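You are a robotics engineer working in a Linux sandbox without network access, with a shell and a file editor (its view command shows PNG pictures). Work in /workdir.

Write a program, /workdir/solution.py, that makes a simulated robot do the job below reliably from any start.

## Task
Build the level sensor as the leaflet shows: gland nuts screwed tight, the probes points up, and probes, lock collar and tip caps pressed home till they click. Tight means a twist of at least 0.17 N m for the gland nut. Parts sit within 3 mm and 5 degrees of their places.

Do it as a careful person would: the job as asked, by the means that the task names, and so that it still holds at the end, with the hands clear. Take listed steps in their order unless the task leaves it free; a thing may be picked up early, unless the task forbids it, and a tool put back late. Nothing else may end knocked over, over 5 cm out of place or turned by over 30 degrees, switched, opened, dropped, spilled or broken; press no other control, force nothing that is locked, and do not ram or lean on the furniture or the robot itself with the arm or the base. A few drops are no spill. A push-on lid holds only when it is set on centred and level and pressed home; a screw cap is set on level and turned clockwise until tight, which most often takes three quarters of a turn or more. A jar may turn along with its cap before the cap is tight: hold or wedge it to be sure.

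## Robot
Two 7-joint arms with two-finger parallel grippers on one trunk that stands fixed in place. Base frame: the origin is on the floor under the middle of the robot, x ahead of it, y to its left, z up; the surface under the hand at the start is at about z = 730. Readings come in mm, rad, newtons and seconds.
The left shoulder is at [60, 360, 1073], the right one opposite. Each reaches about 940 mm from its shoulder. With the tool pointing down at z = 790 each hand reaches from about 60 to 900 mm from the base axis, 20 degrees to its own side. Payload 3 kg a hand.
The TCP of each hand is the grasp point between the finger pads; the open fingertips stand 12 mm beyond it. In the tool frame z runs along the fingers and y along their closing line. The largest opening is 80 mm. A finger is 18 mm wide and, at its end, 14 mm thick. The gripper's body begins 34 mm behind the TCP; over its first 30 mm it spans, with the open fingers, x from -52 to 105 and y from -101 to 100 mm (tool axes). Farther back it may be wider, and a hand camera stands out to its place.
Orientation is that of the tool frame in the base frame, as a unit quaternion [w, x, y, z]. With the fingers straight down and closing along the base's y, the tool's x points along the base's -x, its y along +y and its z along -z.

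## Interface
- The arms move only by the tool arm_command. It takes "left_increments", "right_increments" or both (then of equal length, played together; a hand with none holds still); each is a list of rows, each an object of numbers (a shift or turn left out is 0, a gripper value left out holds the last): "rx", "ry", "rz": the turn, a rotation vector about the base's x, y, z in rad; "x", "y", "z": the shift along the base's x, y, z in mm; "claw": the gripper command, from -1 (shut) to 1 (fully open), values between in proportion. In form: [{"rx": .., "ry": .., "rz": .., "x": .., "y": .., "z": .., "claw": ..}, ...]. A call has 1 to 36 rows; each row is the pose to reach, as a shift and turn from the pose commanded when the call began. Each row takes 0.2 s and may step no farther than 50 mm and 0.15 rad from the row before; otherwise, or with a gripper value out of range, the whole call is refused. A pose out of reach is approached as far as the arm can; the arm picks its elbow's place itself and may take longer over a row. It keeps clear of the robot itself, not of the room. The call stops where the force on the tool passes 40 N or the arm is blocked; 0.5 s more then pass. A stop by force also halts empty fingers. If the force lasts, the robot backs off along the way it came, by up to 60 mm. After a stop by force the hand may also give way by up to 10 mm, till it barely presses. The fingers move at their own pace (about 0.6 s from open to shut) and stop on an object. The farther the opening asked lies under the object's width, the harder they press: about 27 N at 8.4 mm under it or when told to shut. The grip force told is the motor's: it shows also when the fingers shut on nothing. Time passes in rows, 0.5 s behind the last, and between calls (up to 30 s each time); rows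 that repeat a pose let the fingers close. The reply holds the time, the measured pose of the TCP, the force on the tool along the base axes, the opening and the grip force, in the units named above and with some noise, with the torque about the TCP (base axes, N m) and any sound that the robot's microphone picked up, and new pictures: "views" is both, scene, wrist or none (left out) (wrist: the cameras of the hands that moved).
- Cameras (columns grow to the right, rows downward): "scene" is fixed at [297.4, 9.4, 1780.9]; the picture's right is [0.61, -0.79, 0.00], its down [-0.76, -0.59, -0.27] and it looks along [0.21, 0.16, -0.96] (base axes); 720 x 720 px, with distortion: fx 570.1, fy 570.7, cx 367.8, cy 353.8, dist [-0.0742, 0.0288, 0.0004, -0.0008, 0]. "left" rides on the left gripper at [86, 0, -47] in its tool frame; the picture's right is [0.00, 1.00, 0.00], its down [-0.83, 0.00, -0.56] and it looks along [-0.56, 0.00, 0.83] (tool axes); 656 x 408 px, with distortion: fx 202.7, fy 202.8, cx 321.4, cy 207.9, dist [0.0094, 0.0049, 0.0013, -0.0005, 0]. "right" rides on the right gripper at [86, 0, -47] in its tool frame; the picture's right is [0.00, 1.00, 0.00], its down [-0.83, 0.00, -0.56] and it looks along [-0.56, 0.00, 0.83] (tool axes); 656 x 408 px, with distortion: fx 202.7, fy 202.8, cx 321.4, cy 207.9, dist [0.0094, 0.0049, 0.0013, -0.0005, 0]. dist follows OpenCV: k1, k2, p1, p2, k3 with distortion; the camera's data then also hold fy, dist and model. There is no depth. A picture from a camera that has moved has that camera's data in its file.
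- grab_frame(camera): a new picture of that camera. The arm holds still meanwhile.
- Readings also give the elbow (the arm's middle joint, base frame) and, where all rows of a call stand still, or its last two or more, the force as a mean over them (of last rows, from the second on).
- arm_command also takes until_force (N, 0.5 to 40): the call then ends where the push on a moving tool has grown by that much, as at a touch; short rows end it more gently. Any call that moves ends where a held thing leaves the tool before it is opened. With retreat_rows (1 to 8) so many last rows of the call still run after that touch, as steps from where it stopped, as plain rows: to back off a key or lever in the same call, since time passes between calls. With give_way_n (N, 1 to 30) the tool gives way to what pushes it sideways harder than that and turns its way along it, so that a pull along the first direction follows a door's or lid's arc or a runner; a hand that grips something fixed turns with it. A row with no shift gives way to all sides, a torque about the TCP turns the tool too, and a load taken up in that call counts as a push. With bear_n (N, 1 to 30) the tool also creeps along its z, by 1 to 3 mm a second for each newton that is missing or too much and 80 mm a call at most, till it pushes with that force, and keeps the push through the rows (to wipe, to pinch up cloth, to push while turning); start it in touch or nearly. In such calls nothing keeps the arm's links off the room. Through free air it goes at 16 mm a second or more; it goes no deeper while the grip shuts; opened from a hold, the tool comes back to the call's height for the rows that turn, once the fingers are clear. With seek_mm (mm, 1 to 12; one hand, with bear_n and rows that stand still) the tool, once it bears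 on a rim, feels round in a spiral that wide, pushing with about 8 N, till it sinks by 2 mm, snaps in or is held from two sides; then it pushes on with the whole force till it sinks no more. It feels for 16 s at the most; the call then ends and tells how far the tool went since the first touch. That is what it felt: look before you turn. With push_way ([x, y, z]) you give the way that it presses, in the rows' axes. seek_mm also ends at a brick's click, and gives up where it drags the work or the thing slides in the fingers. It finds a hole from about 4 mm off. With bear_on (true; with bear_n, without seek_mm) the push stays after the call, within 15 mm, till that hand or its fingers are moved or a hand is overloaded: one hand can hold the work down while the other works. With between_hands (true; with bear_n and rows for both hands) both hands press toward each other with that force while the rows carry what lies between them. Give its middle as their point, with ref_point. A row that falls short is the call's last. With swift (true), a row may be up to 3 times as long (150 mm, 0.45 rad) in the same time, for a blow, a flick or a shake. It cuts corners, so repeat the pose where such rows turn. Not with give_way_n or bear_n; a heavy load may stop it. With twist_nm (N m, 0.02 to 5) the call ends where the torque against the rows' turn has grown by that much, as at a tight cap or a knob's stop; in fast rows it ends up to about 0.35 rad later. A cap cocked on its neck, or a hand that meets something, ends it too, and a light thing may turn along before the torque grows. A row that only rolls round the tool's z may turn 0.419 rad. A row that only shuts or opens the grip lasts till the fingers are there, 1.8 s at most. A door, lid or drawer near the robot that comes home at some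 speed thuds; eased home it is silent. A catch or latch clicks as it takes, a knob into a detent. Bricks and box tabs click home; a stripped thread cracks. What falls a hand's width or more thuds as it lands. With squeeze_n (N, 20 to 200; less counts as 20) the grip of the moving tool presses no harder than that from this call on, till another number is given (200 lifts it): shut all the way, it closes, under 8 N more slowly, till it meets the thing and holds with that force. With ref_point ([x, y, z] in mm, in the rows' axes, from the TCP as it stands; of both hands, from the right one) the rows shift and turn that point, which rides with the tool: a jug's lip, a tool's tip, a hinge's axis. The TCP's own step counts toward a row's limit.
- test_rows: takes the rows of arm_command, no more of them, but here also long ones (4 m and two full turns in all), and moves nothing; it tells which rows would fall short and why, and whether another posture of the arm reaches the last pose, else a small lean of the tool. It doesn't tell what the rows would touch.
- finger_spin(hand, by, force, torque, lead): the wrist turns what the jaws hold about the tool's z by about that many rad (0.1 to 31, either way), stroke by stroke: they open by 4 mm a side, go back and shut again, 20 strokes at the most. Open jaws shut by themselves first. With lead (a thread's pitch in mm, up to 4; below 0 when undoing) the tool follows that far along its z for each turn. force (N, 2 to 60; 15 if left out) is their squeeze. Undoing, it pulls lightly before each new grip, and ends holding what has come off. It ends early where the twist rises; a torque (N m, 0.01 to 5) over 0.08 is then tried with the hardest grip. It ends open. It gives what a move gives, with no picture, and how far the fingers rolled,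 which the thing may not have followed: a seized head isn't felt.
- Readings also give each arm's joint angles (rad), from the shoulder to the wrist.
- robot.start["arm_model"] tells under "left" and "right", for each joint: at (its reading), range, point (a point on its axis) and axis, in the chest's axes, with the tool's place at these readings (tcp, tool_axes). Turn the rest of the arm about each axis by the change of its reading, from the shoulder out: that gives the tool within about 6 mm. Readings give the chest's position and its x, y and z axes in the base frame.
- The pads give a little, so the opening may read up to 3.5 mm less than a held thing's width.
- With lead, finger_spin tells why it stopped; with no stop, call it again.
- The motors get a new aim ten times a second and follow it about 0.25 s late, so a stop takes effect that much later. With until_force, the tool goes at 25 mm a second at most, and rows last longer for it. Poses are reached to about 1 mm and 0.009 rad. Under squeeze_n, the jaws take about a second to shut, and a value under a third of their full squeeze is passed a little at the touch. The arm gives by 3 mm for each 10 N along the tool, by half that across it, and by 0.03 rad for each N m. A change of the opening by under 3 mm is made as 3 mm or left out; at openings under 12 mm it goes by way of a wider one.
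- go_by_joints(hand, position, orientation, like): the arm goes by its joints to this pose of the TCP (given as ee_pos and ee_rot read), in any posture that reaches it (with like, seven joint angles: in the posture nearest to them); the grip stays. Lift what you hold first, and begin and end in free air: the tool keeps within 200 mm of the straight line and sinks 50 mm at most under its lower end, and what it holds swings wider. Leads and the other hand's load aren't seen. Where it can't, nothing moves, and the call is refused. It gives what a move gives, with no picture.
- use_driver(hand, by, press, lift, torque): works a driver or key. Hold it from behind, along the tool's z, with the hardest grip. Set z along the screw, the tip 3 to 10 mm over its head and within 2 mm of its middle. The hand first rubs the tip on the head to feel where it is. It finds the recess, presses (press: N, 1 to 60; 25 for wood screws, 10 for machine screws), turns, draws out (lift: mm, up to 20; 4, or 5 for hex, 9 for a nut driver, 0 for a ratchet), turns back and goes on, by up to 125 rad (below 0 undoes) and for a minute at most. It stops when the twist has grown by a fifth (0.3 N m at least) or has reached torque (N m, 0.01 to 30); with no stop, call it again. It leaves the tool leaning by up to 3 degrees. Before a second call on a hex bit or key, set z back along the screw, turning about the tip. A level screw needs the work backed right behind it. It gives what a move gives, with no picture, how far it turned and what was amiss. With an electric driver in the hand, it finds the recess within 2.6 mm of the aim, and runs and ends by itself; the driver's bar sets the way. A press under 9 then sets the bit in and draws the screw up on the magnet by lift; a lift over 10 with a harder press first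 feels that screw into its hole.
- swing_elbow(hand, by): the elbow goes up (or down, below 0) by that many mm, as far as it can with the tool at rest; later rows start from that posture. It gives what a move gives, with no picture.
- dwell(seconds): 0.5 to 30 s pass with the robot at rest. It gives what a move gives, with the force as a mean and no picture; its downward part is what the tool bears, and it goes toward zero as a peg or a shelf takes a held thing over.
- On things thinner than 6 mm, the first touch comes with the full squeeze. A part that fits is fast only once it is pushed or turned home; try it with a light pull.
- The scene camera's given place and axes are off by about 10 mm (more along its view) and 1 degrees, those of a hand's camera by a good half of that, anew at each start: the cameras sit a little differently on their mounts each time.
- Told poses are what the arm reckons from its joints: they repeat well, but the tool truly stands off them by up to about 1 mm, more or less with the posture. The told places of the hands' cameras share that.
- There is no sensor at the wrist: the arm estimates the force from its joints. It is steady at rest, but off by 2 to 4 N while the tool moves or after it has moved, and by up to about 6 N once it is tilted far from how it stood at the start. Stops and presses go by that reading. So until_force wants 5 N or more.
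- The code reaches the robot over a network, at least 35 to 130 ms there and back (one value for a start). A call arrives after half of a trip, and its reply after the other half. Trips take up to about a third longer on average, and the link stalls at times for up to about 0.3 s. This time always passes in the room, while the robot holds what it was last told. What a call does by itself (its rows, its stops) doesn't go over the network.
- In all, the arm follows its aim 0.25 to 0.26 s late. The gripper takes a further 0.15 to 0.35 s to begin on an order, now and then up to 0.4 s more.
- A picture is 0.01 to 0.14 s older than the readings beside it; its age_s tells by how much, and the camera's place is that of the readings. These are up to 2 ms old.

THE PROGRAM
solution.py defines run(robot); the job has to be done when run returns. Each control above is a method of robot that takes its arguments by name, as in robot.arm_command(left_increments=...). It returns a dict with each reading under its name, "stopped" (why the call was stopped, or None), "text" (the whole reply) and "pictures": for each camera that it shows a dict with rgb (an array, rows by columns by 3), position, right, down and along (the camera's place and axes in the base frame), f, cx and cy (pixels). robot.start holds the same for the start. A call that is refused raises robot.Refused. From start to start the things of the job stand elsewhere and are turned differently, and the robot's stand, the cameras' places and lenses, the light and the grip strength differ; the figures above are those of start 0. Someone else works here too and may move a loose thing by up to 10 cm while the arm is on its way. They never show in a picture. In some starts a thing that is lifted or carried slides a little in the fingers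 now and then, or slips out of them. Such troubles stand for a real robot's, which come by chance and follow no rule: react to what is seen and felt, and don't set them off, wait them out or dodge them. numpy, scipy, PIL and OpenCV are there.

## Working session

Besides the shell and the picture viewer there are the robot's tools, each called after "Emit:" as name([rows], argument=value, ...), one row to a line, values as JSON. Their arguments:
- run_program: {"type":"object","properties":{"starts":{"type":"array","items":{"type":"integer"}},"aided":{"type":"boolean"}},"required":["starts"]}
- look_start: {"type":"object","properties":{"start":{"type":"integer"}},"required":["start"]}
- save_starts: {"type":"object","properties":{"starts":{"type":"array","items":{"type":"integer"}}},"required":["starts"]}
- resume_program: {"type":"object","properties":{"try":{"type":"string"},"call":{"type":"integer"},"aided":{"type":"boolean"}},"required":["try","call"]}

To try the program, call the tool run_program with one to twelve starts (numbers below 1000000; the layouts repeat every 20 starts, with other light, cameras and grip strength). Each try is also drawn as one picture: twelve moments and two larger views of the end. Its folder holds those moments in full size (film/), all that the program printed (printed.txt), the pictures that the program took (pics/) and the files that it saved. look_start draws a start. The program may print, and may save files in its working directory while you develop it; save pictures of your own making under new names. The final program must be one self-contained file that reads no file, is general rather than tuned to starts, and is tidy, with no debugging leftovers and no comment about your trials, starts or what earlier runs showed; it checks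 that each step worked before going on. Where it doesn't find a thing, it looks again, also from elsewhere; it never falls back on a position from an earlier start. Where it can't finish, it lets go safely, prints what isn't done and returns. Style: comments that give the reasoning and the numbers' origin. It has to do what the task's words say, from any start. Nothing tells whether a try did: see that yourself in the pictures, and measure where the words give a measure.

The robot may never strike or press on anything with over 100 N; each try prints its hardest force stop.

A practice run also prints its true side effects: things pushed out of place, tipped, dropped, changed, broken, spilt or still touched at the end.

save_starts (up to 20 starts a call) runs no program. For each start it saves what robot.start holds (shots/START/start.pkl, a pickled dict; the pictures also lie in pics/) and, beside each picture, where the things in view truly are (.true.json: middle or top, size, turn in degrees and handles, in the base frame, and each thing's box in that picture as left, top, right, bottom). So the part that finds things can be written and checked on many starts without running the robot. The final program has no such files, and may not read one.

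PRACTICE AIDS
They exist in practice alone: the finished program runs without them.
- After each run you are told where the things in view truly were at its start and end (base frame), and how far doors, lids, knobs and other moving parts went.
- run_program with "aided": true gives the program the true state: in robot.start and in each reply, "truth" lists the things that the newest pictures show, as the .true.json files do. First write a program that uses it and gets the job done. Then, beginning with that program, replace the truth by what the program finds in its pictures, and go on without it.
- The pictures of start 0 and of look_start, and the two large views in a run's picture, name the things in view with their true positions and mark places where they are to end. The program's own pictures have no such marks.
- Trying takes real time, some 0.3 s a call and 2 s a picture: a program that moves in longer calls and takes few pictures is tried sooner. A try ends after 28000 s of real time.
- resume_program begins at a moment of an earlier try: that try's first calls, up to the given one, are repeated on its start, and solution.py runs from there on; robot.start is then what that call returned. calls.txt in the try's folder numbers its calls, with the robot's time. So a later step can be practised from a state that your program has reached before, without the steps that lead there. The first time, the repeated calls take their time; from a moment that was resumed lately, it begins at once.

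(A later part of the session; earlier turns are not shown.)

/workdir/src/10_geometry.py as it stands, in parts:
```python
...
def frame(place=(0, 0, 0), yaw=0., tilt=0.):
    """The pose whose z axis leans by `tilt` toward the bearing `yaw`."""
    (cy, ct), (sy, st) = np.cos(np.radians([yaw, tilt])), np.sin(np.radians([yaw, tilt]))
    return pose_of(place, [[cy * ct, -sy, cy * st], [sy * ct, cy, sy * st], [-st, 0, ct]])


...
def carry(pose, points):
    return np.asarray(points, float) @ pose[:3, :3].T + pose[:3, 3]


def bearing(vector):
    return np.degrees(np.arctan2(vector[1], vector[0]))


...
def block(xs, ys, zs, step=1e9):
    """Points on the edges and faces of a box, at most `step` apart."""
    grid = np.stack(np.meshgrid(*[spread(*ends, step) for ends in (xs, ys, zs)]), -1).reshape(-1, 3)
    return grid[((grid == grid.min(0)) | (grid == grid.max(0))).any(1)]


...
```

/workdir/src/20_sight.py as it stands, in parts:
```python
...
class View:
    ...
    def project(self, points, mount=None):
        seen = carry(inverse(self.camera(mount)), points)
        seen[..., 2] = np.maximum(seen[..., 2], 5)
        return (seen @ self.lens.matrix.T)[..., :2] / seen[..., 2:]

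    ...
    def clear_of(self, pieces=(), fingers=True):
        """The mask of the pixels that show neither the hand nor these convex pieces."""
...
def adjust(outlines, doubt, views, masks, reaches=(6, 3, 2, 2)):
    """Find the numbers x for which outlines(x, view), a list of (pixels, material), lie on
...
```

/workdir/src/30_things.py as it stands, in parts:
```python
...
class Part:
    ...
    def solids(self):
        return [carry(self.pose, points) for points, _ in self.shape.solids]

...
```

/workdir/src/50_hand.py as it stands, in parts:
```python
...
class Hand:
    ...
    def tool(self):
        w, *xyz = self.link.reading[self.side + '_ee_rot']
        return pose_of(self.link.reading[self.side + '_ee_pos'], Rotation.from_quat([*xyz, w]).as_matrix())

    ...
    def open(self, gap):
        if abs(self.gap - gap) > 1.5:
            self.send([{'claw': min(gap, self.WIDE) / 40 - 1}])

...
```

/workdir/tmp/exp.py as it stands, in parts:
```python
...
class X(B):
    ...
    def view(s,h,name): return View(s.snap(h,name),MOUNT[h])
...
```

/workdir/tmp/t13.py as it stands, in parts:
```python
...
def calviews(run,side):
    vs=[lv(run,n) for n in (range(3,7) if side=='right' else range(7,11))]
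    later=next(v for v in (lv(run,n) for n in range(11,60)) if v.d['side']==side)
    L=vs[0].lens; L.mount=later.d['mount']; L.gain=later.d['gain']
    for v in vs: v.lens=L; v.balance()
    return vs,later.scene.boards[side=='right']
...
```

```bash
cd /workdir; sed -n 261,520p src/70_job.py; cat tmp/devtail.py tmp/build.py tmp/dev.py tmp/t13.py tmp/lg.sh
```

```text
                    cost += put_costs[key]
                cost += penalty + 1.5 * lift + hand.strain(stance) + self.chance.uniform(0, 1 + 3 * self.round)
                choices.append(Choice(cost, stance.raised(STANDOFF), stance, gap, width))
        return choices

    def put_cost(self, seat, grip):
        """What it takes to get a part from this grip into its seat."""
        direct = [choice.cost for choice in self.plan_puts(seat, grip, step=30)]
        lean = carrying(grip, np.eye(4), 0).lean
        return min(direct + [80 + abs(lean - np.clip(lean, -20, 50))])

    def pick(self, part, seat=None):
        hand = self.hand
        choice = hand.travel(self.plan_grips(part, seat))
        fit = self.scene.fit(part, [hand.look()], (1, 1, 0, 0, 0, 0), reaches=(4, 3, 2))
        if fit.score < 0.25:
            raise Mishap(f'the {part.shape.name} is no longer where it was')
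        place = choice.stance.place + fit.part.foot - part.foot
        part.pose = fit.part.pose
        hand.settle(lambda: place - hand.stance.place)
        hand.lower(STANDOFF, force=8)
        if hand.stance.place[2] > choice.then.place[2] + 3:
            hand.rise(STANDOFF)
            raise Mishap(f'the fingers met something on their way down to the {part.shape.name}')
        hand.take(part, choice.width)
        if part.shape.reversible and seat and (
                self.put_cost(seat, inverse(hand.tool) @ part.end_for_end().pose) < self.put_cost(seat, hand.grip)):
            self.regrip(part.end_for_end().pose)

    def regrip(self, pose):
        self.hand.load.pose, self.hand.grip = pose, inverse(self.hand.tool) @ pose

    def regard(self, view):
        """Measure how the load sits in the fingers. One picture tells its distance poorly, so the
        least telling story wins: it is as it was taken, it slid along the fingers, or it went any way."""
        part, tool, masks = self.hand.load, self.hand.tool, [view.clear_of()]
        flat = 0 if part.shape.round else 1
        turn = min(200 / max(part.shape.height, part.shape.length), 3)
        steady = self.scene.fit(part, [view], (0.7, 0.5, 0, flat, turn * (not part.shape.small), flat),
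                                masks, tool, (3, 2, 2))
        stories = [(steady.score - 0.05 * np.sum((inverse(tool) @ steady.part.pose - self.hand.grip)[0, 3] ** 2)
                    * part.shape.small, steady)]
        for penalty, xs in ((0.06, [0]), (0.22, [-4, 4])):
            for x, z, angle in itertools.product(xs, (-3, 2, 7), (-3, 0, 3)):
                guess = Part(part.shape, tool @ nudge(np.array([x, 0, z, 0, angle * turn, 0])) @ self.hand.grip)
                fit = self.scene.fit(guess, [view], (abs(x), 0.5, 4, flat, 3 * turn, flat), masks, tool, (7, 4, 3, 2, 2))
                stories.append((fit.score - penalty, fit))
        self.regrip(max(stories, key=lambda story: story[0])[1].part.pose)

    # -- Putting down --------------------------------------------------------

    def plan_puts(self, seat, grip, step=15):
        """The stances from which a part in this grip can go into its seat."""
        shape, mouth = seat.shape, self.mouth(seat)
        lean = carrying(grip, mouth, 0).lean
        lopsided = not shape.round and abs(grip[0, 3]) > 16   # the plate would droop
        if abs(grip[1, 2]) > 0.5 or lopsided or abs(lean) > (115 if shape.height > 20 else 38):
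            return []
        yaws = bearing(mouth[:, 0]) + np.arange(0, 360, step if shape.round else 180)
        gaps = [shape.width, shape.width + 9]
        may_fall = 30 if seat.fastening == 'lay' and shape.round else 6 if seat.fastening == 'lay' else 0
        choices = []
        for stance in (carrying(grip, mouth, yaw) for yaw in yaws):
            home = stance.raised(seat.foot - seat.mouth)
            cost = self.hand.strain(stance.raised(25)) + self.hand.strain(home) + 0.1 * abs(lean) + 15 * (lean < -45)
            tight, roomy = (room.lift(home, gaps) > may_fall for room in self.rooms)
            if cost < np.inf and not tight:
                across = abs(np.cos(np.radians(stance.yaw - bearing(mouth[:, 0]))))   # the row hides itself lengthwise
                choices.append(Choice(cost + 12 * roomy + 6 * across, stance.raised(12), home))
        return choices

    def set_down(self):
        """Put the load on a free spot, as upright as the hand can lean near the table."""
        hand, part = self.hand, self.hand.load
        shape, plank = part.shape, self.scene.boards[0]
        lean = np.clip(carrying(hand.grip, np.eye(4), 0).lean, -20, 50) if abs(hand.grip[1, 2]) < 0.5 else 0
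        if shape is PLATE and apart(part.middle, plank.middle) < 30:
            # The probes keep the hand from the plate's middle. On the gasket's empty ribs it is clear of them.
            spots = [(0, carry(plank.pose, ROD_SLOTS[0][1:]), [hand.stance.yaw])]
        else:
            edge, things = self.tabletop.room([part])
            size = max(shape.length, shape.height) / 2
            cost = (np.maximum(size + 140 - things, 0) + 3 * np.maximum(size + 60 - edge, 0) + 1e4 * (edge < 35)
                    + 0.1 * np.linalg.norm(self.tabletop.chart.xy - part.middle[:2], axis=2)
                    + np.maximum(abs(np.linalg.norm(self.tabletop.chart.xy - hand.shoulder[:2], axis=2) - 530) - 150, 0))
            spots = [(-score, np.array([*place, TABLE]), range(0, 360, 30))
                     for score, place, _ in self.tabletop.chart.peaks(lambda _: 1e4 - cost, [0], 60, 8)]
        room, choices = Clearance(self.scene, 3, [part]), []
        for cost, spot, yaws in spots:
            for yaw in yaws:
                points = carry(Stance(np.zeros(3), yaw, lean).pose @ hand.grip, shape.solids[0][0])
                stance = Stance(spot - (*points.mean(0)[:2], points[:, 2].min()), yaw, lean)
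                lift = max(room.lift(stance, [hand.gap + 9]), 0)
                facing = abs(wrap(yaw - bearing(spot - hand.shoulder) - 180 * (lean > 20)))   # wrist on the near side
                if lift < 8:
                    choices.append(Choice(cost + lift + hand.strain(stance) + 0.1 * facing,
                                          stance.raised(lift + STANDOFF), stance.raised(lift)))
        hand.travel(choices)
        hand.lower(STANDOFF + 3, force=6)
        hand.release()

    def site_head(self):
        """Stand the head where both hands reach it at full height, with room for them all round."""
        hand, tabletop = self.turn_to('left'), self.tabletop
        edge, things = tabletop.room([self.head])
        far = np.max([np.linalg.norm(tabletop.chart.xy - each.shoulder[:2], axis=2) for each in self.hands.values()], 0)

        def merit(yaw):
            to_edge, to_things = (tabletop.least_along(layer, yaw, 92) for layer in (edge, things))
            return 1e4 - (0.1 * far + np.maximum(far - 660, 0) + 0.5 * np.maximum(170 - to_things, 0)
                          + 5 * np.maximum(62 - to_edge, 0) + np.maximum(420 - tabletop.chart.xy[..., 0], 0)
                          + 0.3 * abs(yaw))

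        _, place, yaw = tabletop.chart.peaks(merit, [0, -20, -40], 50)[0]
        if not hand.load:
            self.inspect()
            if apart(self.head.foot, place) < 15 and abs(wrap(bearing(self.head.pose[:, 0]) - yaw, 180)) < 25:
                return True
            self.fresh = None
            self.pick(self.head)
        stances = [carrying(hand.grip, frame((*place, TABLE)), yaw + turn) for turn in (0, 180)]
        hand.travel([Choice(hand.strain(stance) + 0.1 * abs(hand.wound(stance).yaw - hand.stance.yaw),
                            stance.raised(12), stance) for stance in stances])
        hand.lower(16, force=7)
        hand.release()
        self.head.pose = frame((*self.head.foot[:2], TABLE), bearing(self.head.pose[:, 0]))
        return False

    # -- Building ------------------------------------------------------------

    def build_in(self, seat):
        """One go at getting a part into its seat; tells whether the pictures show it home."""
        hand = self.turn_to(seat.side)
        if not hand.load:
            views = self.inspect()
            part = self.found_in(seat, views) if self.round else None
            if part and self.is_home(part, seat):
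                if seat.foot < 70 and seat.shape is not PROBE:
                    part.pose = self.head.pose @ frame((seat.stud * PITCH, 0, seat.foot))
                return True
            self.rooms = [Clearance(self.scene, margin, [part]) for margin in (1.5, 4)]
            if not (part and seat.fastening == 'screw'):
                self.pick(part or self.locate(seat.shape), seat)

        if hand.load and not self.is_in(hand.load, seat):
            self.rooms = [Clearance(self.scene, margin, [hand.load]) for margin in (1.5, 4)]
            choices = self.plan_puts(seat, hand.grip)
            if not choices:
                self.set_down()
                return False
            self.fresh = None
            self.offer(seat, choices)
        self.fresh = None
        if hand.load:
            self.built[seat] = hand.load
        {'lay': self.lay, 'screw': self.screw, 'click': self.click}[seat.fastening](seat)
        return False

    def offer(self, seat, choices):
        """Bring the load to its seat and feel for the way in."""
        hand, part = self.hand, self.hand.load
        if not part.shape.round:   # a bar hides the work from the camera, so look from beside it
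            choices = [each._replace(stance=each.stance.shifted(side * 80 * each.stance.pose[:3, 1] + 15 * UP))
                       for each in choices for side in (-1, 1)]
        choice = hand.travel(choices)
        view = hand.look()
        self.regard(view)
        if not self.track([view]) and abs(choice.then.lean) < 45:
            self.find_work()
            raise Mishap('the sensor head was not where it had been')

        yaw = choice.then.yaw
        if not part.shape.round:
            yaw += wrap(bearing(self.mouth(seat)[:, 0]) - bearing(part.pose[:, 0]), 180)
        hand.follow(carrying(hand.grip, self.mouth(seat), yaw).raised(10), 20)
        hand.follow(carrying(hand.grip, self.mouth(seat), yaw).raised(HOVER + 2), 5)
        depth = min(0.25 * (seat.mouth - seat.foot), 8) + 1.5
        for offset in SEARCH:
            aim = self.mouth(seat)[:3, 3] + frame(yaw=yaw)[:3, :2] @ offset
            hand.settle(lambda: aim + UP * HOVER - part.foot)
            hand.lower(HOVER + depth + 2, force=6, pace=2)
            if part.foot[2] < aim[2] - depth + 1.5:
                return
            if part.foot[2] > aim[2] + 1:   # nothing is there to touch: the part has slid down in the fingers
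                self.regrip(frame(UP * (aim[2] - part.foot[2])) @ part.pose)
            hand.rise(aim[2] + HOVER + 1.5 - part.foot[2])
        hand.rise(15)
        if part.shape is CAP:
            self.regrip(part.end_for_end().pose)   # its ends look much alike: it may be the closed one
        raise Mishap(f'the {seat} did not go in')

    def lay(self, seat):
        """Let the part down as far as the hand can follow; it slides the rest."""
        hand = self.hand
        depth = hand.load.foot[2] - TABLE - seat.foot
        room = Clearance(self.scene, 1.5, [hand.load])
        hand.lower(depth - max(room.lift(hand.stance.raised(-depth), [hand.gap, hand.gap + 9]), -1), force=9)
        hand.load.pose = frame(UP * (seat.foot - seat.mouth)) @ self.mouth(seat)
        hand.release()

    def click(self, seat):
        hand, part = self.hand, self.hand.load
        idle, due = hand.push, sum(other.fastening == 'click' for other in self.built)
        hand.lower(part.foot[2] - TABLE - seat.foot - 9, force=8)
        for force in (15, 6, 6):   # the fits take at 10 to 15 N; each push adds to the last
            hand.lower(part.foot[2] - TABLE - seat.foot + 8, force=force, pace=1.5)
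            if self.link.clicks >= due:
                break
        # The arm is a spring of 0.3 mm a newton along the tool and half that across it. Take off the
        # push, all but what its reading may be off: a pull of 7 N would draw the probe.
        hand.rise((hand.push - idle - 4) * 0.15 * (1 + abs(hand.tool[2, 2])))
        hand.release()

    def screw(self, seat):
        hand, nut = self.hand, self.built[seat]
        if hand.load:
            hand.lower(nut.foot[2] - TABLE - seat.foot - 4.5, force=5, pace=1.5)
            hand.release()
        place = np.array([*self.mouth(seat)[:2, 3], nut.foot[2] + NUT.hold + 4])
        if abs(hand.stance.lean) > 4 or np.linalg.norm(hand.stance.place - place) > 5:
            hand.travel([Choice(hand.strain(stance), stance, gap=NUT.width + 9)
                         for stance in (Stance(place, yaw, 0) for yaw in range(0, 360, 30))])
        hand.follow(Stance(place, hand.stance.yaw, 0), 5)
        hand.settle(lambda: place - hand.stance.place)
        stopped = None
        while not stopped and hand.stance.place[2] > TABLE + seat.foot + NUT.hold:
            # The thread's pitch is 1.5 mm. The torque asked leaves room over the 0.17 N m that count as tight.
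            stopped = self.link.call('finger_spin', hand=hand.side, by=31, force=15, torque=0.25, lead=1.5)
        nut.pose = frame(hand.stance.place - UP * (NUT.hold + 4))
        twist = re.search(r'about ([\d.]+) N m', str(stopped))
        if 'rose to the torque' in str(stopped) or twist and float(twist.group(1)) >= 0.2:
            self.tight.add(seat)

    def finish(self):
        for hand in self.hands.values():
            try:
                if hand.load:
                    self.hand = hand
                    self.set_down()
                hand.park()
            except Mishap as mishap:
                print(f'Could not clear the {hand.side} hand: {mishap}.')


def run(robot):
    job = Job(robot)
    if job.persist(job.survey) and job.persist(job.site_head):
        job.done = list(itertools.takewhile(lambda seat: job.persist(job.build_in, seat), SEATS))
    job.finish()
    missing = SEATS[len(job.done):]
    print('Not done: ' + '; '.join(map(str, missing)) + '.' if missing else 'The level sensor is built.')


# ======== DEV ========
import pickle as _pk, time as _tm, traceback as _tb
np.set_printoptions(suppress=True, precision=1, linewidth=200)
_LOG = open('log.txt', 'w'); _ST = dict(n=0, pic=0, job=None, truth=[])
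def _log(*a):
    j = _ST['job']
    print('%6.1f #%d' % (j.link.reading['time_s'] if j else 0, _ST['n']), *a, file=_LOG, flush=True)
def _P(p): return '%s %s t%.0f' % (p.shape.name, p.middle, tilt_of(p.pose))
def _T(p):
    key = p.shape.name.split()[-1]
    c = [t for t in _ST['truth'] if key in t['name']]
    if not c: return ''
    t = min(c, key=lambda t: np.linalg.norm(p.middle - t['centre']))
    return 'err %s truetilt %s' % (p.middle - t['centre'], t['tilt'])
class _Robot:
    def __init__(s, r): s._r = r; s.start = r.start; s.Refused = r.Refused
    def __getattr__(s, name):
        def f(**k):
            _ST['n'] += 1
            r = getattr(s._r, name)(**k)
            if name == 'grab_frame': _ST['truth'] = r.get('truth') or []
            elif name == 'test_rows':
                if 'fall short' in r['text']: _log('   test:', r['text'][:170])
            elif r['stopped'] or r.get('heard') or name == 'finger_spin':
                h = 'left' if 'left_increments' in k else 'right'
                _log('   ', name, k.get('until_force', ''), r[h + '_ee_pos'], r[h + '_ft_force'], r[h + '_finger_gap'], str(r['stopped']).replace('the force on the tool changed by as much as was asked', 'TOUCH#').split('#')[0][:150], r.get('heard', ''), r.get('fingers rolled', ''))
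            return r
        return f
def _wrap(cls, name, after=None, before=None):
    old = getattr(cls, name)
    def new(self, *a, **k):
        if before: before(self, *a, **k)
        try: r = old(self, *a, **k)
        except Mishap as m:
            if not getattr(m, 'told', 0): m.told = 1; _log('MISHAP in', name, m)
            raise
        if after: after(self, r, *a, **k)
        return r
    setattr(cls, name, new)
def _look(self):
    r = self.link.robot.grab_frame(camera=self.side); p = r['pictures'][self.side]; _ST['pic'] += 1
    j = _ST['job']
    _pk.dump(dict(picture=dict(p, rgb=cv2.imencode('.png', p['rgb'])[1]), tool=self.tool, gap=self.gap, side=self.side, gain=self.lens.gain, mount=self.lens.mount, truth=r.get('truth'),
                  parts=[(q.shape.name, q.pose) for q in j.scene.boards + j.scene.parts], load=self.load and (self.load.shape.name, self.load.pose)), open('v%03d.pkl' % _ST['pic'], 'wb'))
    s = self.stance; _log('  look v%03d' % _ST['pic'], self.side, s.place, '%.0f %.0f' % (s.yaw, s.lean))
    return View(p, self.lens, self.tool, self.gap)
Hand.look = _look
_wrap(Job, 'survey', lambda s, r: _log('SURVEY', [h.lens.mount for h in s.hands.values()], *['\n     ' + _P(p) for p in s.scene.parts if p.shape.small or p.shape in (HEAD, LEAFLET)]))
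_wrap(Job, 'build_in', lambda s, r, seat: r and _log('DONE', seat), lambda s, seat: _log('==', seat, 'round', s.round))
_wrap(Job, 'site_head', None, lambda s: _log('== site', s.round))
_wrap(Scene, 'best', lambda s, r, *a, **k: _log('  best %.2f' % r.score, _P(r.part), _T(r.part)))
_wrap(Job, 'track', lambda s, r, v: _log('  track', r, s.head.foot, '%.1f' % bearing(s.head.pose[:, 0]), [carry(inverse(s.head.pose), carry(p.pose, (0, 0, 199))) for p in s.built.values() if p.shape is PROBE]))
_wrap(Job, 'found_in', lambda s, r, seat, v: _log('  found_in', r and (carry(inverse(s.head.pose), r.foot) - (seat.stud * PITCH, 0, seat.foot), 't%.1f' % tilt_of(r.pose), _T(r)), 'clicks', s.link.clicks))
_wrap(Hand, 'take', lambda s, r, p, w: _log('  take', _P(p), 'gap', s.gap, 'stance', s.stance.place, '%.0f %.0f' % s.stance[1:], 'grip', s.grip[:3, 3]))
def _before_regard(s, v): _ST['grip'] = s.hand.grip; _ST['fits'] = []
def _after_regard(s, r, v):
    f = _ST.pop('fits')
    _log('  regard steady %.2f z %.2f free %.2f' % (f[0].score, max(x.score for x in f[1:10]), max(x.score for x in f[10:])), 'dfoot', s.hand.grip[:3, 3] - _ST['grip'][:3, 3], 'dlean %.1f' % (carrying(s.hand.grip, np.eye(4), 0).lean - carrying(_ST['grip'], np.eye(4), 0).lean), _T(s.hand.load))
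_wrap(Job, 'regard', _after_regard, _before_regard)
def _after_fit(s, r, part, views, *a, **k):
    if 'fits' in _ST: _ST['fits'].append(r)
    else:
        who = _tb.extract_stack(limit=3)[0].name
        if who in ('pick', 'track', 'find_leaflet'): _log('    fit(%s) %.2f' % (who, r.score), part.shape.name, 'd', r.part.middle - part.middle)
_wrap(Scene, 'fit', _after_fit)
for _n in ('pick', 'offer', 'set_down', 'lay', 'click', 'screw', 'search', 'find_work'): _wrap(Job, _n, None, (lambda n: lambda s, *a: _log(' ', n))(_n))
_wrap(Hand, 'release', lambda s, r: _log('  release', s.stance.place, '%.0f %.0f' % s.stance[1:]))
_init = Job.__init__
def _new_init(s, r): _init(s, r); _ST['job'] = s
Job.__init__ = _new_init
_run = run
def run(robot):
    global SEATS
    SEATS = SEATS[:_LIMIT]
    try: _run(_Robot(robot))
    except Exception:
        _log(_tb.format_exc()); raise
import glob,sys
s=''.join(open(f).read() for f in sorted(glob.glob('/workdir/src/*.py')))
if len(sys.argv)>1: s+=open('/workdir/tmp/devtail.py').read()+'_LIMIT = %s\n'%sys.argv[1]
open('/workdir/solution.py','w').write(s); compile(s,'s','exec'); print(len(s.split('\n')),'lines')
import glob,json,pickle,sys,time
from PIL import Image
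import os
for _f in sorted(glob.glob('/workdir/src/*.py')): exec(compile(open(_f).read(),_f,'exec'))
np.set_printoptions(suppress=True,precision=2,linewidth=170)
DIRS=sorted(glob.glob('/workdir/runs/011_*'))
def toolof(r,h):
    q=r[h+'_ee_rot']; return pose_of(r[h+'_ee_pos'],Rotation.from_quat([*q[1:],q[0]]).as_matrix())
def load(f,lens,h):
    d=pickle.load(open(f,'rb')); return View(d[0],lens,toolof(d[1],h),d[1][h+'_finger_gap'])
def lensof(f): return Lens(pickle.load(open(f,'rb'))[0])
def draw(v,pieces,size=400,pad=10,img=None,box=None):
    allp=np.vstack(pieces);lo=np.maximum(allp.min(0)-pad,0).astype(int);hi=np.minimum(allp.max(0)+pad,[655,407]).astype(int)
    if box is not None: lo,hi=np.array(box[:2]),np.array(box[2:])
    if (hi<=lo+2).any(): return np.zeros((10,10,3),np.uint8)
    sc=size/max(hi-lo); src=v.rgb if img is None else img
    if src.ndim==2: src=np.dstack([src*255.]*3)
    im=cv2.resize(src[lo[1]:hi[1],lo[0]:hi[0]].astype(np.float32),None,fx=sc,fy=sc,interpolation=cv2.INTER_CUBIC).clip(0,255).astype(np.uint8)
    for p in pieces:
        h=cv2.convexHull((((np.clip(p,-2000,2000)-lo+.5)*sc-.5)*16).astype(np.int32));cv2.polylines(im,[h],True,(255,0,255),1,cv2.LINE_AA,4)
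    return np.ascontiguousarray(im[::-1,::-1])
def label(im,t): cv2.putText(im,str(t),(2,11),0,.4,(0,255,255),1); return im
def sheet(ims,cols,f='a.png'):
    ims=[np.dstack([(i*255).clip(0,255).astype(np.uint8)]*3) if i.ndim==2 else i for i in ims]
    H=max(i.shape[0] for i in ims);W=max(i.shape[1] for i in ims)
    ims=[np.pad(i,((0,H-i.shape[0]),(0,W-i.shape[1]),(0,0))) for i in ims]
    while len(ims)%cols: ims.append(np.zeros_like(ims[0]))
    Image.fromarray(np.vstack([np.hstack(ims[i:i+cols]) for i in range(0,len(ims),cols)])).save('/workdir/tmp/'+f)
def truth(d,n): return [t for t in json.load(open(d+'/truth.json')) if n in t['name']]
SHAPES={s.name:s for s in (HEAD,GASKET,PLATE,SPACER,NUT,PROBE,COLLAR,CAP,LEAFLET,ROD_BOARD,SLEEVE_BOARD,*SLEEVES.values())}
def lv(run,n):
    d=pickle.load(open(glob.glob('/workdir/runs/%s*'%run)[0]+'/v%03d.pkl'%n,'rb'))
    if d['picture']['rgb'].ndim<3: d['picture']['rgb']=cv2.imdecode(d['picture']['rgb'],1)
    L=Lens(d['picture']); L.gain=d['gain']; L.mount=d['mount']; v=View(d['picture'],L,d['tool'],d['gap']); v.d=d
    sc=Scene(); ps=[Part(SHAPES[n],p) for n,p in d['parts']]; sc.boards,sc.parts=ps[:2],ps[2:]; v.scene=sc
    v.load=d['load'] and min((p for p in sc.parts if p.shape.name==d['load'][0]),key=lambda p:np.abs(p.pose-d['load'][1]).sum())
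    return v
def ov(v,parts,size=400,pad=12,img=None,box=None):
    return draw(v,[v.project(carry(p.pose,pts)) for p in parts for pts,_ in p.outlines_from(v)],size,pad,img,box)
def raw(v,parts,size=400,pad=12,img=None):
    allp=np.vstack([v.project(s) for p in parts for s in p.solids]);lo=np.maximum(allp.min(0)-pad,0).astype(int);hi=np.minimum(allp.max(0)+pad,[655,407]).astype(int)
    return draw(v,[np.array([[-99,-99],[-98,-99],[-99,-98.]])],size,pad,img,(*lo,*hi))
def named(v,n): return [p for p in v.scene.parts if n in p.shape.name]
def tru(v,n): return [t for t in v.d['truth'] if n in t['name']]
class FakeRobot:
    class Refused(Exception): pass
    def __init__(s): s.start=pickle.load(open('/workdir/shots/0/start.pkl','rb'))
    def test_rows(s,**k): return {'text':''}
def fakejob(v):
    j=Job(FakeRobot()); j.scene.boards,j.scene.parts=v.scene.boards,v.scene.parts; j.head=named(v,'head')[0]; j.hand=j.hands[v.d['side']]; j.hand.margin=12
    j.rooms=[Clearance(j.scene,m) for m in (1.5,4)]; return j
exec(open('tmp/dev.py').read())
def calviews(run,side):
    vs=[lv(run,n) for n in (range(3,7) if side=='right' else range(7,11))]
    later=next(v for v in (lv(run,n) for n in range(11,60)) if v.d['side']==side)
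    L=vs[0].lens; L.mount=later.d['mount']; L.gain=later.d['gain']
    for v in vs: v.lens=L; v.balance()
    return vs,later.scene.boards[side=='right']
if __name__=='__main__':
  ims=[]
  for s in (0,21,28,37):
    for side in ('left','right'):
        vs,b=calviews('013_start%d'%s,side); v=vs[1]
        for sg in (-1,1):
            box=carry(v.tool,block((-9.3,9.3),sorted(sg*(v.gap/2+np.array([0,8.7]))),(-5.4,8.8)))
            im=draw(v,[v.project(box)],300,14,img=v.rgb**0.7*6); ims.append(label(im,(s,side)))
  sheet(ims,8)
#!/bin/bash
# lg.sh run pattern nlines
grep -m1 -A${3:-40} -- "$2" runs/$1*/log.txt | cut -c1-${4:-190}
```

```bash
cd /workdir; ls runs | tr '\n' ' '; nproc; python tmp/t13.py
```

```text
002_start1 003_start0 004_start0 005_start0 006_start0 007_start0 008_start0 009_start0 010_start0 011_start21 011_start22 011_start24 011_start27 011_start28 011_start29 011_start30 011_start31 011_start32 011_start34 011_start37 011_start38 012_start0 012_start21 012_start28 012_start37 013_start0 013_start21 013_start22 013_start24 013_start27 013_start28 013_start34 013_start37 014_start0 2
```

View /workdir/tmp/a.png

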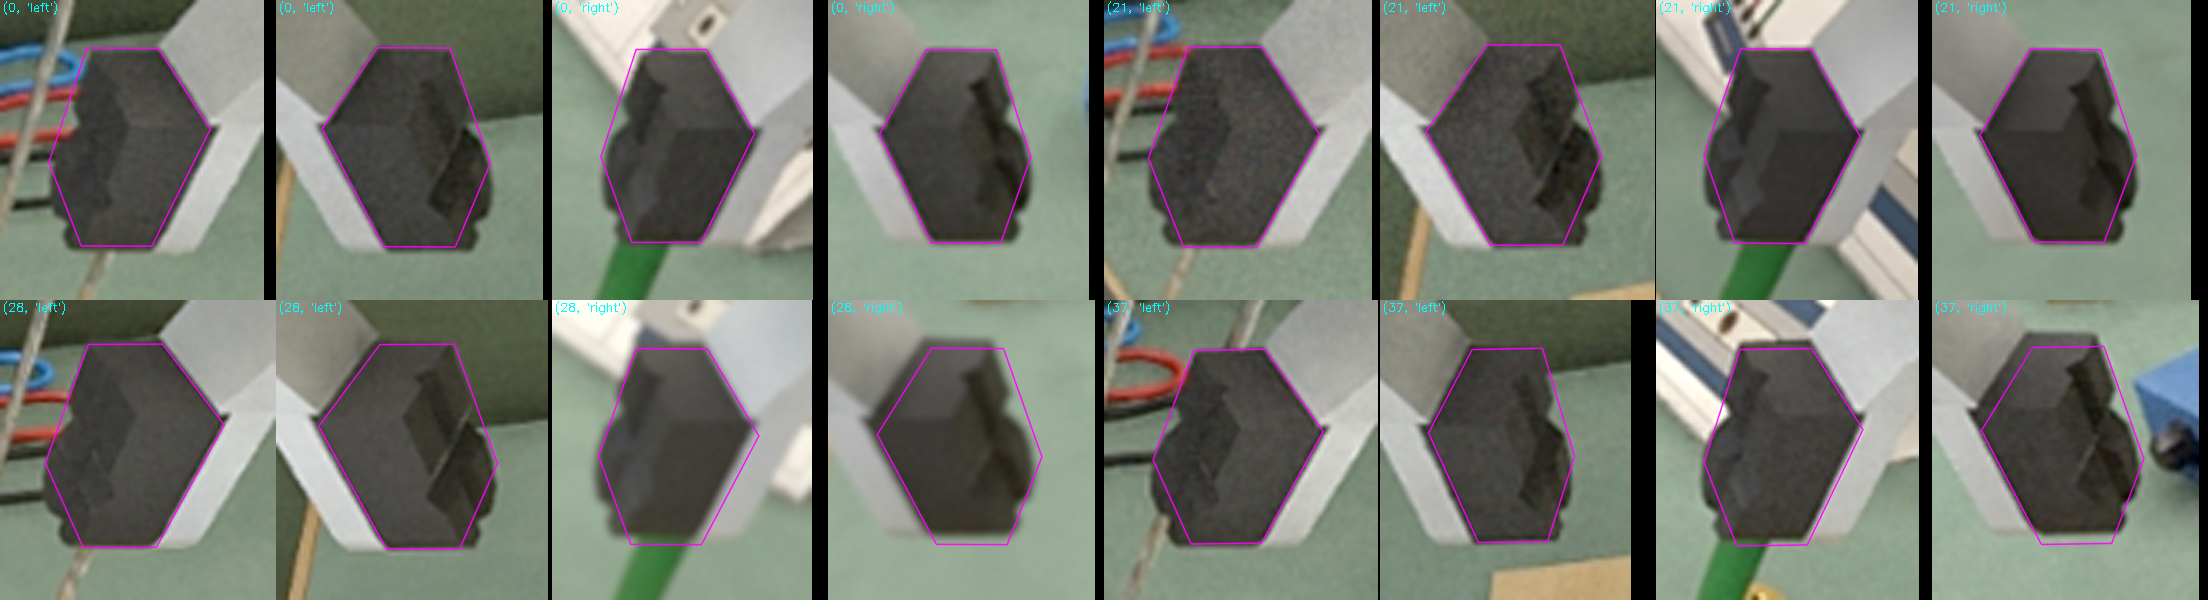

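```bash
cd /workdir; cat > tmp/t14.py <<'EOF'
exec(open('tmp/t13.py').read().split("if __name__")[0])
def cal2(plank, views, pad=(9.3,0,8.7,-5.4,8.8), zfree=1, usepads=True):
    def placed(x): return plank.pose @ frame((x[6], x[7], x[9]), x[8])
    def outlines(x, view):
        if isinstance(view, tuple): pass
        if getattr(view,'padview',0):
            return [(view.project(carry(view.tool, block((-pad[0],pad[0]), sorted(sg*(view.gap/2+np.array(pad[1:3]))), pad[3:5])), x[:6]), 'black') for sg in (-1,1)]
        return [(view.project(carry(placed(x), plank.shape.solids[0][0]), x[:6]), 'wood')]
    import copy
    pv=[]
    for v in views if usepads else []:
        c=copy.copy(v); c.padview=1; pv.append(c)
    views[0].lens.mount=np.zeros(6)
    masks=[v.clear_of() for v in views]+[v.clear_of(fingers=False) for v in pv]
    x, on = adjust(outlines, (6, 6, 9, 0.8, 0.8, 0.8, 12, 12, 3, zfree), views+pv, masks, reaches=(24, 14, 8, 4, 2, 2))
    return x,on,placed(x)
if __name__=='__main__':
  for s in (0,21,22,24,27,28,34,37):
    for side in ('left','right'):
        vs,b=calviews('013_start%d'%s,side)
        old=vs[0].lens.mount.copy()
        b0=vs[0].scene.boards[side=='right']
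        x,on,p=cal2(b0,vs,usepads=False,zfree=0)
        x2,on2,p2=cal2(b0,vs)
        print(s,side[0],'old',x[:6],'%.2f'%on,'new',x2[:6],'z %.1f'%x2[9],'%.2f'%on2, p2[:2,3]-p[:2,3])
        print('      ',[('%.0f %.0f %.0f y%.0f'%(*(v.tool[:3,3]-b.foot),bearing(v.tool[:3,1])-90)) for v in vs])
EOF
python tmp/t14.py
```

```text
0 l old [-1.21 -2.69 -0.55  0.38 -0.29 -0.12] 0.87 new [-0.99 -1.82 -0.29  0.56 -0.32 -0.16] z -0.1 0.79 [0.05 0.04]
       ['-18 5 179 y0', '-16 -62 180 y75', '-16 73 207 y-75', '19 16 190 y-150']
0 r old [ 0.73 -2.03 -9.2   0.05 -0.02 -0.07] 0.93 new [ 0.66 -1.68 -8.83  0.16  0.01 -0.15] z -0.4 0.82 [0.   0.01]
       ['-15 0 180 y0', '0 -19 179 y75', '22 -10 180 y-210', '19 14 179 y-135']
21 l old [-1.55  3.96  3.61 -0.88  0.66 -0.25] 0.86 new [-1.48  4.36  4.   -0.76  0.63 -0.19] z -0.3 0.79 [0.03 0.01]
       ['-30 -6 179 y-0', '-28 -73 180 y75', '-28 62 208 y-75', '7 4 190 y-150']
21 r old [-0.74  1.49 -5.95  0.14 -0.08 -0.37] 0.90 new [ 0.08  1.88 -5.58  0.26 -0.3  -0.15] z -0.3 0.81 [ 0.02 -0.02]
       ['-26 -1 179 y0', '-10 -20 180 y75', '12 -10 179 y-210', '9 13 180 y-135']
22 l old [-3.61 -4.01  7.22 -0.1   0.32 -0.29] 0.88 new [-3.65 -2.83  7.99  0.22  0.33 -0.29] z -0.7 0.75 [0.05 0.08]
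       ['-19 10 179 y0', '-18 -58 180 y75', '-17 78 208 y-75', '17 20 190 y-150']
22 r old [ 2.32 -5.96 12.38 -0.28 -0.31 -0.09] 0.90 new [ 1.07 -4.76 10.61 -0.28  0.09 -0.68] z 2.1 0.69 [-0.    0.02]
       ['-22 0 179 y0', '-5 -19 180 y75', '17 -11 180 y-210', '13 14 180 y-135']
24 l old [-4.03 -3.25  4.67 -0.33  0.61  0.  ] 0.89 new [-4.3  -2.16  5.38 -0.05  0.68 -0.11] z -0.6 0.74 [0.04 0.08]
       ['-24 -5 179 y0', '-22 -73 180 y75', '-22 62 209 y-75', '13 5 190 y-150']
24 r old [-0.38  4.96 -3.48  0.18  0.09  0.21] 0.89 new [-1.4   5.08 -2.8   0.28  0.35 -0.02] z -0.7 0.78 [-0.02 -0.01]
       ['-19 -6 179 y0', '-4 -24 180 y75', '17 -15 180 y-210', '-4 13 179 y-75']
27 l old [-5.42 -5.37 -6.47 -0.61  0.36 -0.18] 0.88 new [-4.97 -4.28 -5.87 -0.34  0.29 -0.22] z -0.5 0.79 [0.06 0.07]
       ['-20 -1 180 y0', '-18 -68 179 y75', '-18 67 207 y-75', '17 9 190 y-150']
27 r old [ 7.05 -0.23  3.19 -0.13  0.52 -0.  ] 0.84 new [ 7.15 -0.08  4.08  0.01  0.44  0.26] z -0.9 0.76 [0.03 0.02]
       ['-20 -6 180 y0', '-5 -24 179 y75', '18 -15 180 y-210', '14 10 180 y-135']
28 l old [-0.18 -0.47  6.66 -0.15  0.23  0.05] 0.92 new [-0.23 -0.02  7.12 -0.01  0.23  0.09] z -0.4 0.76 [0.03 0.04]
       ['-24 -0 180 y0', '-22 -68 179 y75', '-22 66 207 y-75', '13 9 190 y-150']
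28 r old [-1.55  2.05 -1.2  -0.13 -0.14 -0.29] 0.87 new [-2.85  1.7  -0.61 -0.13  0.2  -0.65] z -0.7 0.75 [0.01 0.03]
       ['-24 -1 179 y0', '-9 -20 180 y75', '13 -11 180 y-210', '-9 19 179 y-75']
34 l old [ 1.66 -2.05 -0.46 -0.13  0.41 -0.11] 0.87 new [ 2.01 -1.72  0.27  0.01  0.36 -0.16] z -0.8 0.77 [ 0.04 -0.02]
       ['-31 -12 179 y0', '-28 -81 180 y75', '-29 54 207 y-75', '6 -3 190 y-150']
34 r old [ 0.6   4.6  -4.98 -0.08  0.51  0.24] 0.83 new [ 1.56  4.62 -4.02  0.03  0.21  0.69] z -1.0 0.75 [ 0.06 -0.04]
       ['-24 -6 179 y-0', '-9 -24 180 y75', '13 -15 180 y-210', '-9 14 180 y-75']
37 l old [ 4.72 -1.21 -4.47 -0.2   0.91  0.39] 0.89 new [ 5.56 -0.11 -4.28  0.02  0.76  0.38] z -0.0 0.74 [0.07 0.03]
       ['-20 -15 179 y-0', '-16 -82 179 y75', '-17 54 190 y-75', '18 -4 190 y-150']
37 r old [-1.56 -3.17 -3.06  0.53  0.44  0.45] 0.86 new [-1.57 -3.47 -2.22  0.59  0.47  0.3 ] z -1.0 0.72 [ 0.   -0.03]
       ['-19 -7 179 y-0', '-4 -27 179 y75', '19 -16 180 y-210', '50 43 180 y-135']
```

```bash
cd /workdir; cat > tmp/t15.py <<'EOF'
exec(open('tmp/t14.py').read().split("if __name__")[0])
R=[]
for s in (0,21,22,24,27,28,34,37):
    for side in ('left','right'):
        vs,b=calviews('013_start%d'%s,side)
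        def outl(x,view):
            return [(view.project(carry(view.tool, block((-9.3+x[0],9.3+x[1]), sorted(sg*(view.gap/2+np.array([x[2],8.7+x[3]]))), (-5.4+x[4],8.8+x[5])))), 'black') for sg in (-1,1)]
        x,on=adjust(outl,(1,1,1,1,1,1),vs,[v.clear_of(fingers=False) for v in vs],reaches=(4,3,2,2))
        print(s,side,x,'%.2f'%on, vs[0].gap); R.append(x)
print(np.median(R,0),np.std(R,0))
EOF
python tmp/t15.py; tmp/lg.sh 013_start37 'gland nut' 40
```

```text
  18.6 #20   best 0.67 gland nut [755.1 -68.2 741.6] t90 err [-0.9  0.8 -0.4] truetilt 90
  18.6 #20   best 0.72 gland nut [782.   43.7 738.4] t0 err [-1.   1.7 -0.6] truetilt 0
  18.6 #20   best 0.76 gland nut [463.2   5.3 743.9] t25 err [-0.8  1.3  0.9] truetilt 28
  18.6 #20   best 0.52 gland nut [463.9   5.1 742.9] t62 err [-0.1  1.1 -0.1] truetilt 28
  18.6 #20   best 0.53 gland nut [781.5  43.3 737.8] t180 err [-1.5  1.3 -1.2] truetilt 0
  18.6 #20   best 0.05 gland nut [ 375.3 -243.9  743.5] t132 err [ -88.7 -247.9    0.5] truetilt 28
  18.6 #20   best 0.25 gland nut [ 367.7 -148.3  751.3] t158 err [ -96.3 -152.3    8.3] truetilt 28
  18.6 #20   best 0.78 lock collar [604.7 -83.4 744.2] t0 
  18.6 #20   best 0.03 lock collar [ 535.7 -112.8  746.7] t90 
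  18.6 #20   best 0.01 lock collar [ 365.5 -171.6  737.8] t90 
  18.6 #20   best 0.70 tip cap [ 653.1 -195.7  736.2] t90 err [-0.9  1.3  0.2] truetilt 88
  18.6 #20   best 0.69 tip cap [479.7 -73.2 745.7] t90 err [-1.3  0.8  0.7] truetilt 90
  18.6 #20   best 0.06 tip cap [ 362.1 -276.4  735.9] t90 err [-118.9 -202.4   -9.1] truetilt 90
  18.6 #20   best 0.26 tip cap [ 394.6 -297.9  738.5] t72 err [-138.4 -182.9  -11.5] truetilt 0
  18.6 #20   best 0.76 tip cap [ 531.9 -113.4  750.6] t0 err [-1.1  1.6  0.6] truetilt 0
  18.6 #20   best 0.08 tip cap [382.9  75.  735.6] t90 err [-98.1 149.   -9.4] truetilt 90
  18.6 #20   best 0.10 tip cap [382.8 -26.1 735.5] t90 err [-98.2  47.9  -9.5] truetilt 90
  34.7 #25   look v007 left [589.5 555.  909.3] -0 0
  37.9 #28   look v008 left [592.6 487.3 909.3] 75 0
  43.8 #32   look v009 left [592.2 623.5 920.2] -75 0
  49.4 #37   look v010 left [627.4 565.4 920.2] -150 0
  49.4 #37     fit(find_leaflet) 0.73 leaflet d [16.8  2.4  0. ]
  49.4 #37   best 0.12 sensor head [579.8 236.8 754.4] t14 err [-28.2 -13.2  -7.6] truetilt 0
  49.4 #37   best 0.09 sensor head [586.  236.3 748.5] t14 err [-22.  -13.7 -13.5] truetilt 0
  49.4 #37   best 0.61 sensor head [614.4 256.2 752.9] t0 err [ 6.4  6.2 -9.1] truetilt 0
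  49.4 #37 SURVEY [array([ 4.7, -1.2, -4.5, -0.2,  0.9,  0.4]), array([-1.6, -3.2, -3.1,  0.5,  0.4,  0.4])] 
     leaflet [828.8 346.4 861.7] t0 
     gland nut [463.2   5.3 743.9] t25 
     gland nut [782.   43.7 738.4] t0 
     gland nut [755.1 -68.2 741.6] t90 
     lock collar [604.7 -83.4 744.2] t0 
     tip cap [ 531.9 -113.4  750.6] t0 
     tip cap [ 653.1 -195.7  736.2] t90 
     tip cap [479.7 -73.2 745.7] t90 
     sensor head [614.4 256.1 751.5] t0
  49.4 #37 == site 0
  56.1 #41   look v011 left [592.9 244.3 848.6] -150 0
  59.2 #44   look v012 left [620.9 231.5 848.5] -75 -0
  59.2 #44     fit(track) 0.73 sensor head d [ 0.6 -0.6  0. ]
  59.2 #44   track True [614.9 255.5 730. ] 34.4 []
  59.2 #44   pickTraceback (most recent call last):
  File "/workdir/tmp/t15.py", line 1, in <module>
    exec(open('tmp/t14.py').read().split("if __name__")[0])
    ~~~~^^^^^^^^^^^^^^^^^^^^^^^^^^^^^^^^^^^^^^^^^^^^^^^^^^^
  File "<string>", line 1
    exec(open('tmp/t13.py').read().split("
                                         ^
SyntaxError: unterminated string literal (detected at line 1)
```

```bash
cd /workdir; sed -n 1,7p tmp/t13.py > tmp/calv.py; sed -i '1s/.*/exec(open("tmp\/calv.py").read())/' tmp/t15.py;  sed -i '1s/.*/exec(open("tmp\/calv.py").read())/' tmp/t14.py; python tmp/t15.py; grep -A45 '== gland nut' runs/013_start37/log.txt | head -90 | cut -c1-170
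```

```text
0 left [ 0.21 -0.13  0.03  0.44  0.16  0.79] 0.64 80.1
0 right [ 0.05  0.08  0.31  0.2  -0.12 -0.09] 0.63 80.1
21 left [ 0.27  0.1   0.15  0.2  -0.17  0.1 ] 0.69 80.0
21 right [-0.08 -0.19  0.27  0.34  0.01  0.16] 0.61 80.0
22 left [ 1.01  0.08  0.11  0.66 -0.34  0.73] 0.62 80.0
22 right [ 1.46 -0.68 -0.36  0.43  0.53  1.6 ] 0.58 80.0
24 left [ 0.31 -0.42  0.25  0.87 -0.09  1.03] 0.57 80.1
24 right [ 0.06 -0.35  0.06  0.47 -0.46  0.04] 0.57 80.1
27 left [-1.16 -0.82  0.78  1.07  0.47  1.19] 0.63 79.9
27 right [-1.73 -1.75  1.03  1.37  0.17  0.93] 0.61 79.9
28 left [ 0.87 -0.8  -0.3   0.86 -0.07  0.83] 0.54 79.9
28 right [ 0.61 -0.77 -0.06  0.54 -0.65 -0.02] 0.51 79.9
34 left [ 1.02 -0.32 -0.28  0.33 -0.27  0.14] 0.54 80.0
34 right [ 0.19 -0.5   0.29  0.57 -0.46 -0.03] 0.59 80.0
37 left [ 1.08 -0.2  -0.16  0.55  0.13  1.07] 0.49 80.1
37 right [ 0.75 -1.38 -0.26  1.04 -0.88  0.19] 0.48 80.1
[ 0.29 -0.39  0.08  0.54 -0.11  0.46] [0.8  0.5  0.37 0.32 0.37 0.52]
 195.6 #162 == gland nut at the cable gland round 0
 203.5 #167   look v031 right [534.9 139.3 848.4] 0 -0
 206.4 #170   look v032 right [516.5 164.4 848.7] 75 0
 206.4 #170     fit(track) 0.82 sensor head d [0.2 1.5 0. ]
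 206.4 #170   track True [510.  141.2 730. ] 179.8 []
 209.6 #174   look v033 right [469.6  29.1 776.8] 75 0
 212.7 #177   look v034 right [441.2  17.9 777. ] 150 0
 215.8 #180   look v035 right [446.3 -12.1 776.5] 225 -0
 215.8 #180   best 0.68 gland nut [463.6   5.  745.2] t28 err [-0.4  1.   2.2] truetilt 28
 215.8 #180   pick
 226.2 #186   look v036 right [461.5   5.4 775.1] 1 -0
 226.2 #186     fit(pick) 0.64 gland nut d [-0.4 -0.6  0. ]
 232.2 #191   take gland nut [463.2   4.3 745.2] t28 gap 22.8 stance [461.3   4.2 753.2] 1 -0 grip [-6.1  0.  15.9]
 232.2 #191   offer
 237.2 #195   look v037 right [465.2 143.2 822.4] 89 29
 237.2 #195   regard steady 0.65 z 0.69 free 0.70 dfoot [-0.4  0.4  0. ] dlean 0.0 err [-0.2  1.4  2.3] truetilt 1
 237.2 #195     fit(track) 0.85 sensor head d [0.1 0.6 0. ]
 237.2 #195   track True [510.1 141.8 730. ] 179.8 []
 242.6 #201     arm_command 6 [464.2, 143.5, 808.3] [2.8, 1.1, -2.3] 22.8 stopped in row 5 (right hand): TOUCH  
 244.0 #201   screw
 244.0 #202     arm_command 5 [464.3, 143.5, 808.3] [2.7, 1.1, -2.3] 22.8 stopped in row 2 (right hand): TOUCH  
 246.2 #203   release [465.  144.  808.2] 90 28
 253.9 #212     finger_spin  [463.5, 141.3, 804.4] [1.1, 1.2, -2.4] 36.0 None  18.675
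 319.6 #213     finger_spin  [462.5, 139.4, 803.4] [2.1, 0.6, -0.3] 36.4 None  15.708
 385.4 #214     finger_spin  [462.0, 141.4, 804.3] [0.4, 1.0, -1.2] 36.8 None  8.674
 449.0 #215     finger_spin  [461.8, 141.3, 805.7] [2.0, -0.1, -0.6] 35.3 the twist at the wrist rose to the torque asked for  8.849
 502.2 #215 == gland nut at the cable gland round 1
 506.2 #220   look v038 right [522.4 163.2 860.6] 60 0
 509.4 #223   look v039 right [492.7 160.5 860.7] 135 -0
 509.4 #223     fit(track) 0.82 sensor head d [-2.7  0.2  0. ]
 509.4 #223   track True [507.5 142.  730. ] 179.0 []
 509.4 #223   found_in (array([-0.4,  0.5,  2.3]), 't0.7', 'err [-0.1  1.1  2.3] truetilt 0') clicks 0
 509.4 #223 DONE gland nut at the cable gland
 509.4 #223 == gland nut in the middle round 0
 512.0 #226   look v040 right [713.6  61.1 839.1] 165 -0
 517.8 #231   look v041 right [747.2 -17.1 838.8] 60 -0
 523.2 #236   look v042 right [714.6  62.2 839. ] -15 0
 523.2 #236   best 0.67 gland nut [782.8  43.  740.3] t0 err [-0.2  1.   1.3] truetilt 0
 523.2 #236   pick
 529.5 #242   look v043 right [781.6  43.1 770. ] 15 -20
 529.5 #242     fit(pick) 0.78 gland nut d [ 1.  -0.1  0. ]
 535.5 #247   take gland nut [784.   42.1 740.3] t0 gap 22.8 stance [782.8  41.8 748.2] 15 -20 grip [ 4.7  0.  16.3]
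 535.5 #247   offer
 543.1 #252   look v044 right [508.6 140.7 822.7] 134 -20
 543.1 #252   regard steady 0.52 z 0.76 free 0.76 dfoot [ 0.1  0.2 -1.6] dlean -0.3 err [-1.   1.1  2.2] truetilt 1
 543.1 #252     fit(track) 0.73 sensor head d [ 0.4 -0.2  0. ]
 543.1 #252   track True [507.8 141.8 730. ] 179.0 []
 548.4 #258     arm_command 6 [508.8, 140.8, 806.7] [0.6, 0.7, -1.0] 22.8 stopped in row 5 (right hand): TOUCH  
 549.9 #258   screw
 549.9 #259     arm_command 5 [508.8, 140.8, 806.7] [0.8, 0.7, -0.6] 22.8 stopped in row 3 (right hand): TOUCH  
 552.3 #260   release [508.8 140.8 806.7] 134 -21
 558.6 #267     finger_spin  [506.3, 140.6, 804.3] [1.9, 0.8, -2.5] 36.8 None  18.675
 624.3 #268     finger_spin  [505.0, 139.2, 802.7] [0.9, 1.4, -1.7] 35.7 the twist at the wrist rose to the torque asked for  11.153
 684.9 #268 == gland nut in the middle round 1
 688.7 #273   look v045 right [533.1 142.1 857.6] -0 -0
 691.8 #276   look v046 right [514.1 166.  858.7] 75 0
 691.8 #276     fit(track) 0.71 sensor head d [-3.8 -2.1  0. ]
 691.8 #276   track True [504.1 139.7 730. ] 179.8 []
 691.8 #276   found_in (array([-0.1,  0.2,  1.6]), 't0.8', 'err [-1.   0.5  1.6] truetilt 0') clicks 0
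 691.8 #276 DONE gland nut in the middle
 691.8 #276 == gland nut on the outer stud round 0
 694.8 #279   look v047 right [773.2 -51.3 838.8] 45 -0
 700.1 #283   look v048 right [ 804.4 -117.8  774.6] -45 -0
 708.6 #288   look v049 right [765.1 -85.8 838.6] 120 -0
 708.6 #288   best 0.74 gland nut [756.1 -68.5 743.7] t86 err [0.1 0.5 1.7] truetilt 90
 708.6 #288   pick
 715.9 #294   look v050 right [752.2 -68.2 769.1] 174 -12
 715.9 #294     fit(pick) 0.51 gland nut d [-0.6 -0.1  0. ]
 721.8 #299   take gland nut [755.5 -68.2 743.7] t86 gap 22.8 stance [751.8 -67.8 747.2] 174 -12 grip [-4.3  0.   5.1]
 721.8 #299   set_down
 721.8 #300    test: right hand would fall short: row 4, 5, 6 (row 4: joint 6 at its end (1 is at the shoulder); short by 47.0 mm and 0.157 rad; another posture of the ar
 731.2 #306     arm_command 6 [470.6, -266.5, 744.8] [2.0, 1.6, -0.7] 22.8 stopped in row 7 (right hand): TOUCH  
 734.6 #307   release [ 470.6 -266.5  744.8] 150 50
 734.6 #307 == gland nut on the outer stud round 1
 734.6 #307   found_in None clicks 0
 740.8 #313   look v051 right [ 453.2 -257.2  778.9] 150 0
 743.7 #316   look v052 right [ 481.6 -244.3  778.9] 75 0
 746.9 #319   look v053 right [ 500.  -269.   779.6] -0 0
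 746.9 #319   best 0.61 gland nut [ 471.6 -268.2  740.1] t0 err [-0.4  0.8  1.1] truetilt 0
 746.9 #319   pick
 751.6 #323   look v054 right [ 471.6 -268.2  771. ] 60 -0
 751.6 #323     fit(pick) 0.77 gland nut d [ 0.1 -0.2  0. ]
 754.6 #325   take gland nut [ 471.3 -268.2  740.1] t0 gap 22.8 stance [ 471.1 -268.5  748.9] 60 -0 grip [-0.3  0.  17.8]
 754.6 #325   offer
 759.2 #329   look v055 right [550.5 139.8 823.6] 120 -0
 759.2 #329   regard steady 0.67 z 0.70 free 0.73 dfoot [ 0.8 -0.  -1.1] dlean -3.3 err [0.5 0.9 2.9] truetilt 1
 759.2 #329     fit(track) 0.70 sensor head d [-3.4  1.5  0. ]
 759.2 #329   track True [500.6 141.2 730. ] 179.9 []
 764.5 #335     arm_command 6 [546.8, 141.3, 813.0] [0.1, 0.7, -0.7] 22.8 stopped in row 3 (right hand): TOUCH  
 769.4 #340     arm_command 6 [547.1, 142.5, 813.0] [0.8, 1.1, -1.1] 22.8 stopped in row 5 (right hand): TOUCH  
```

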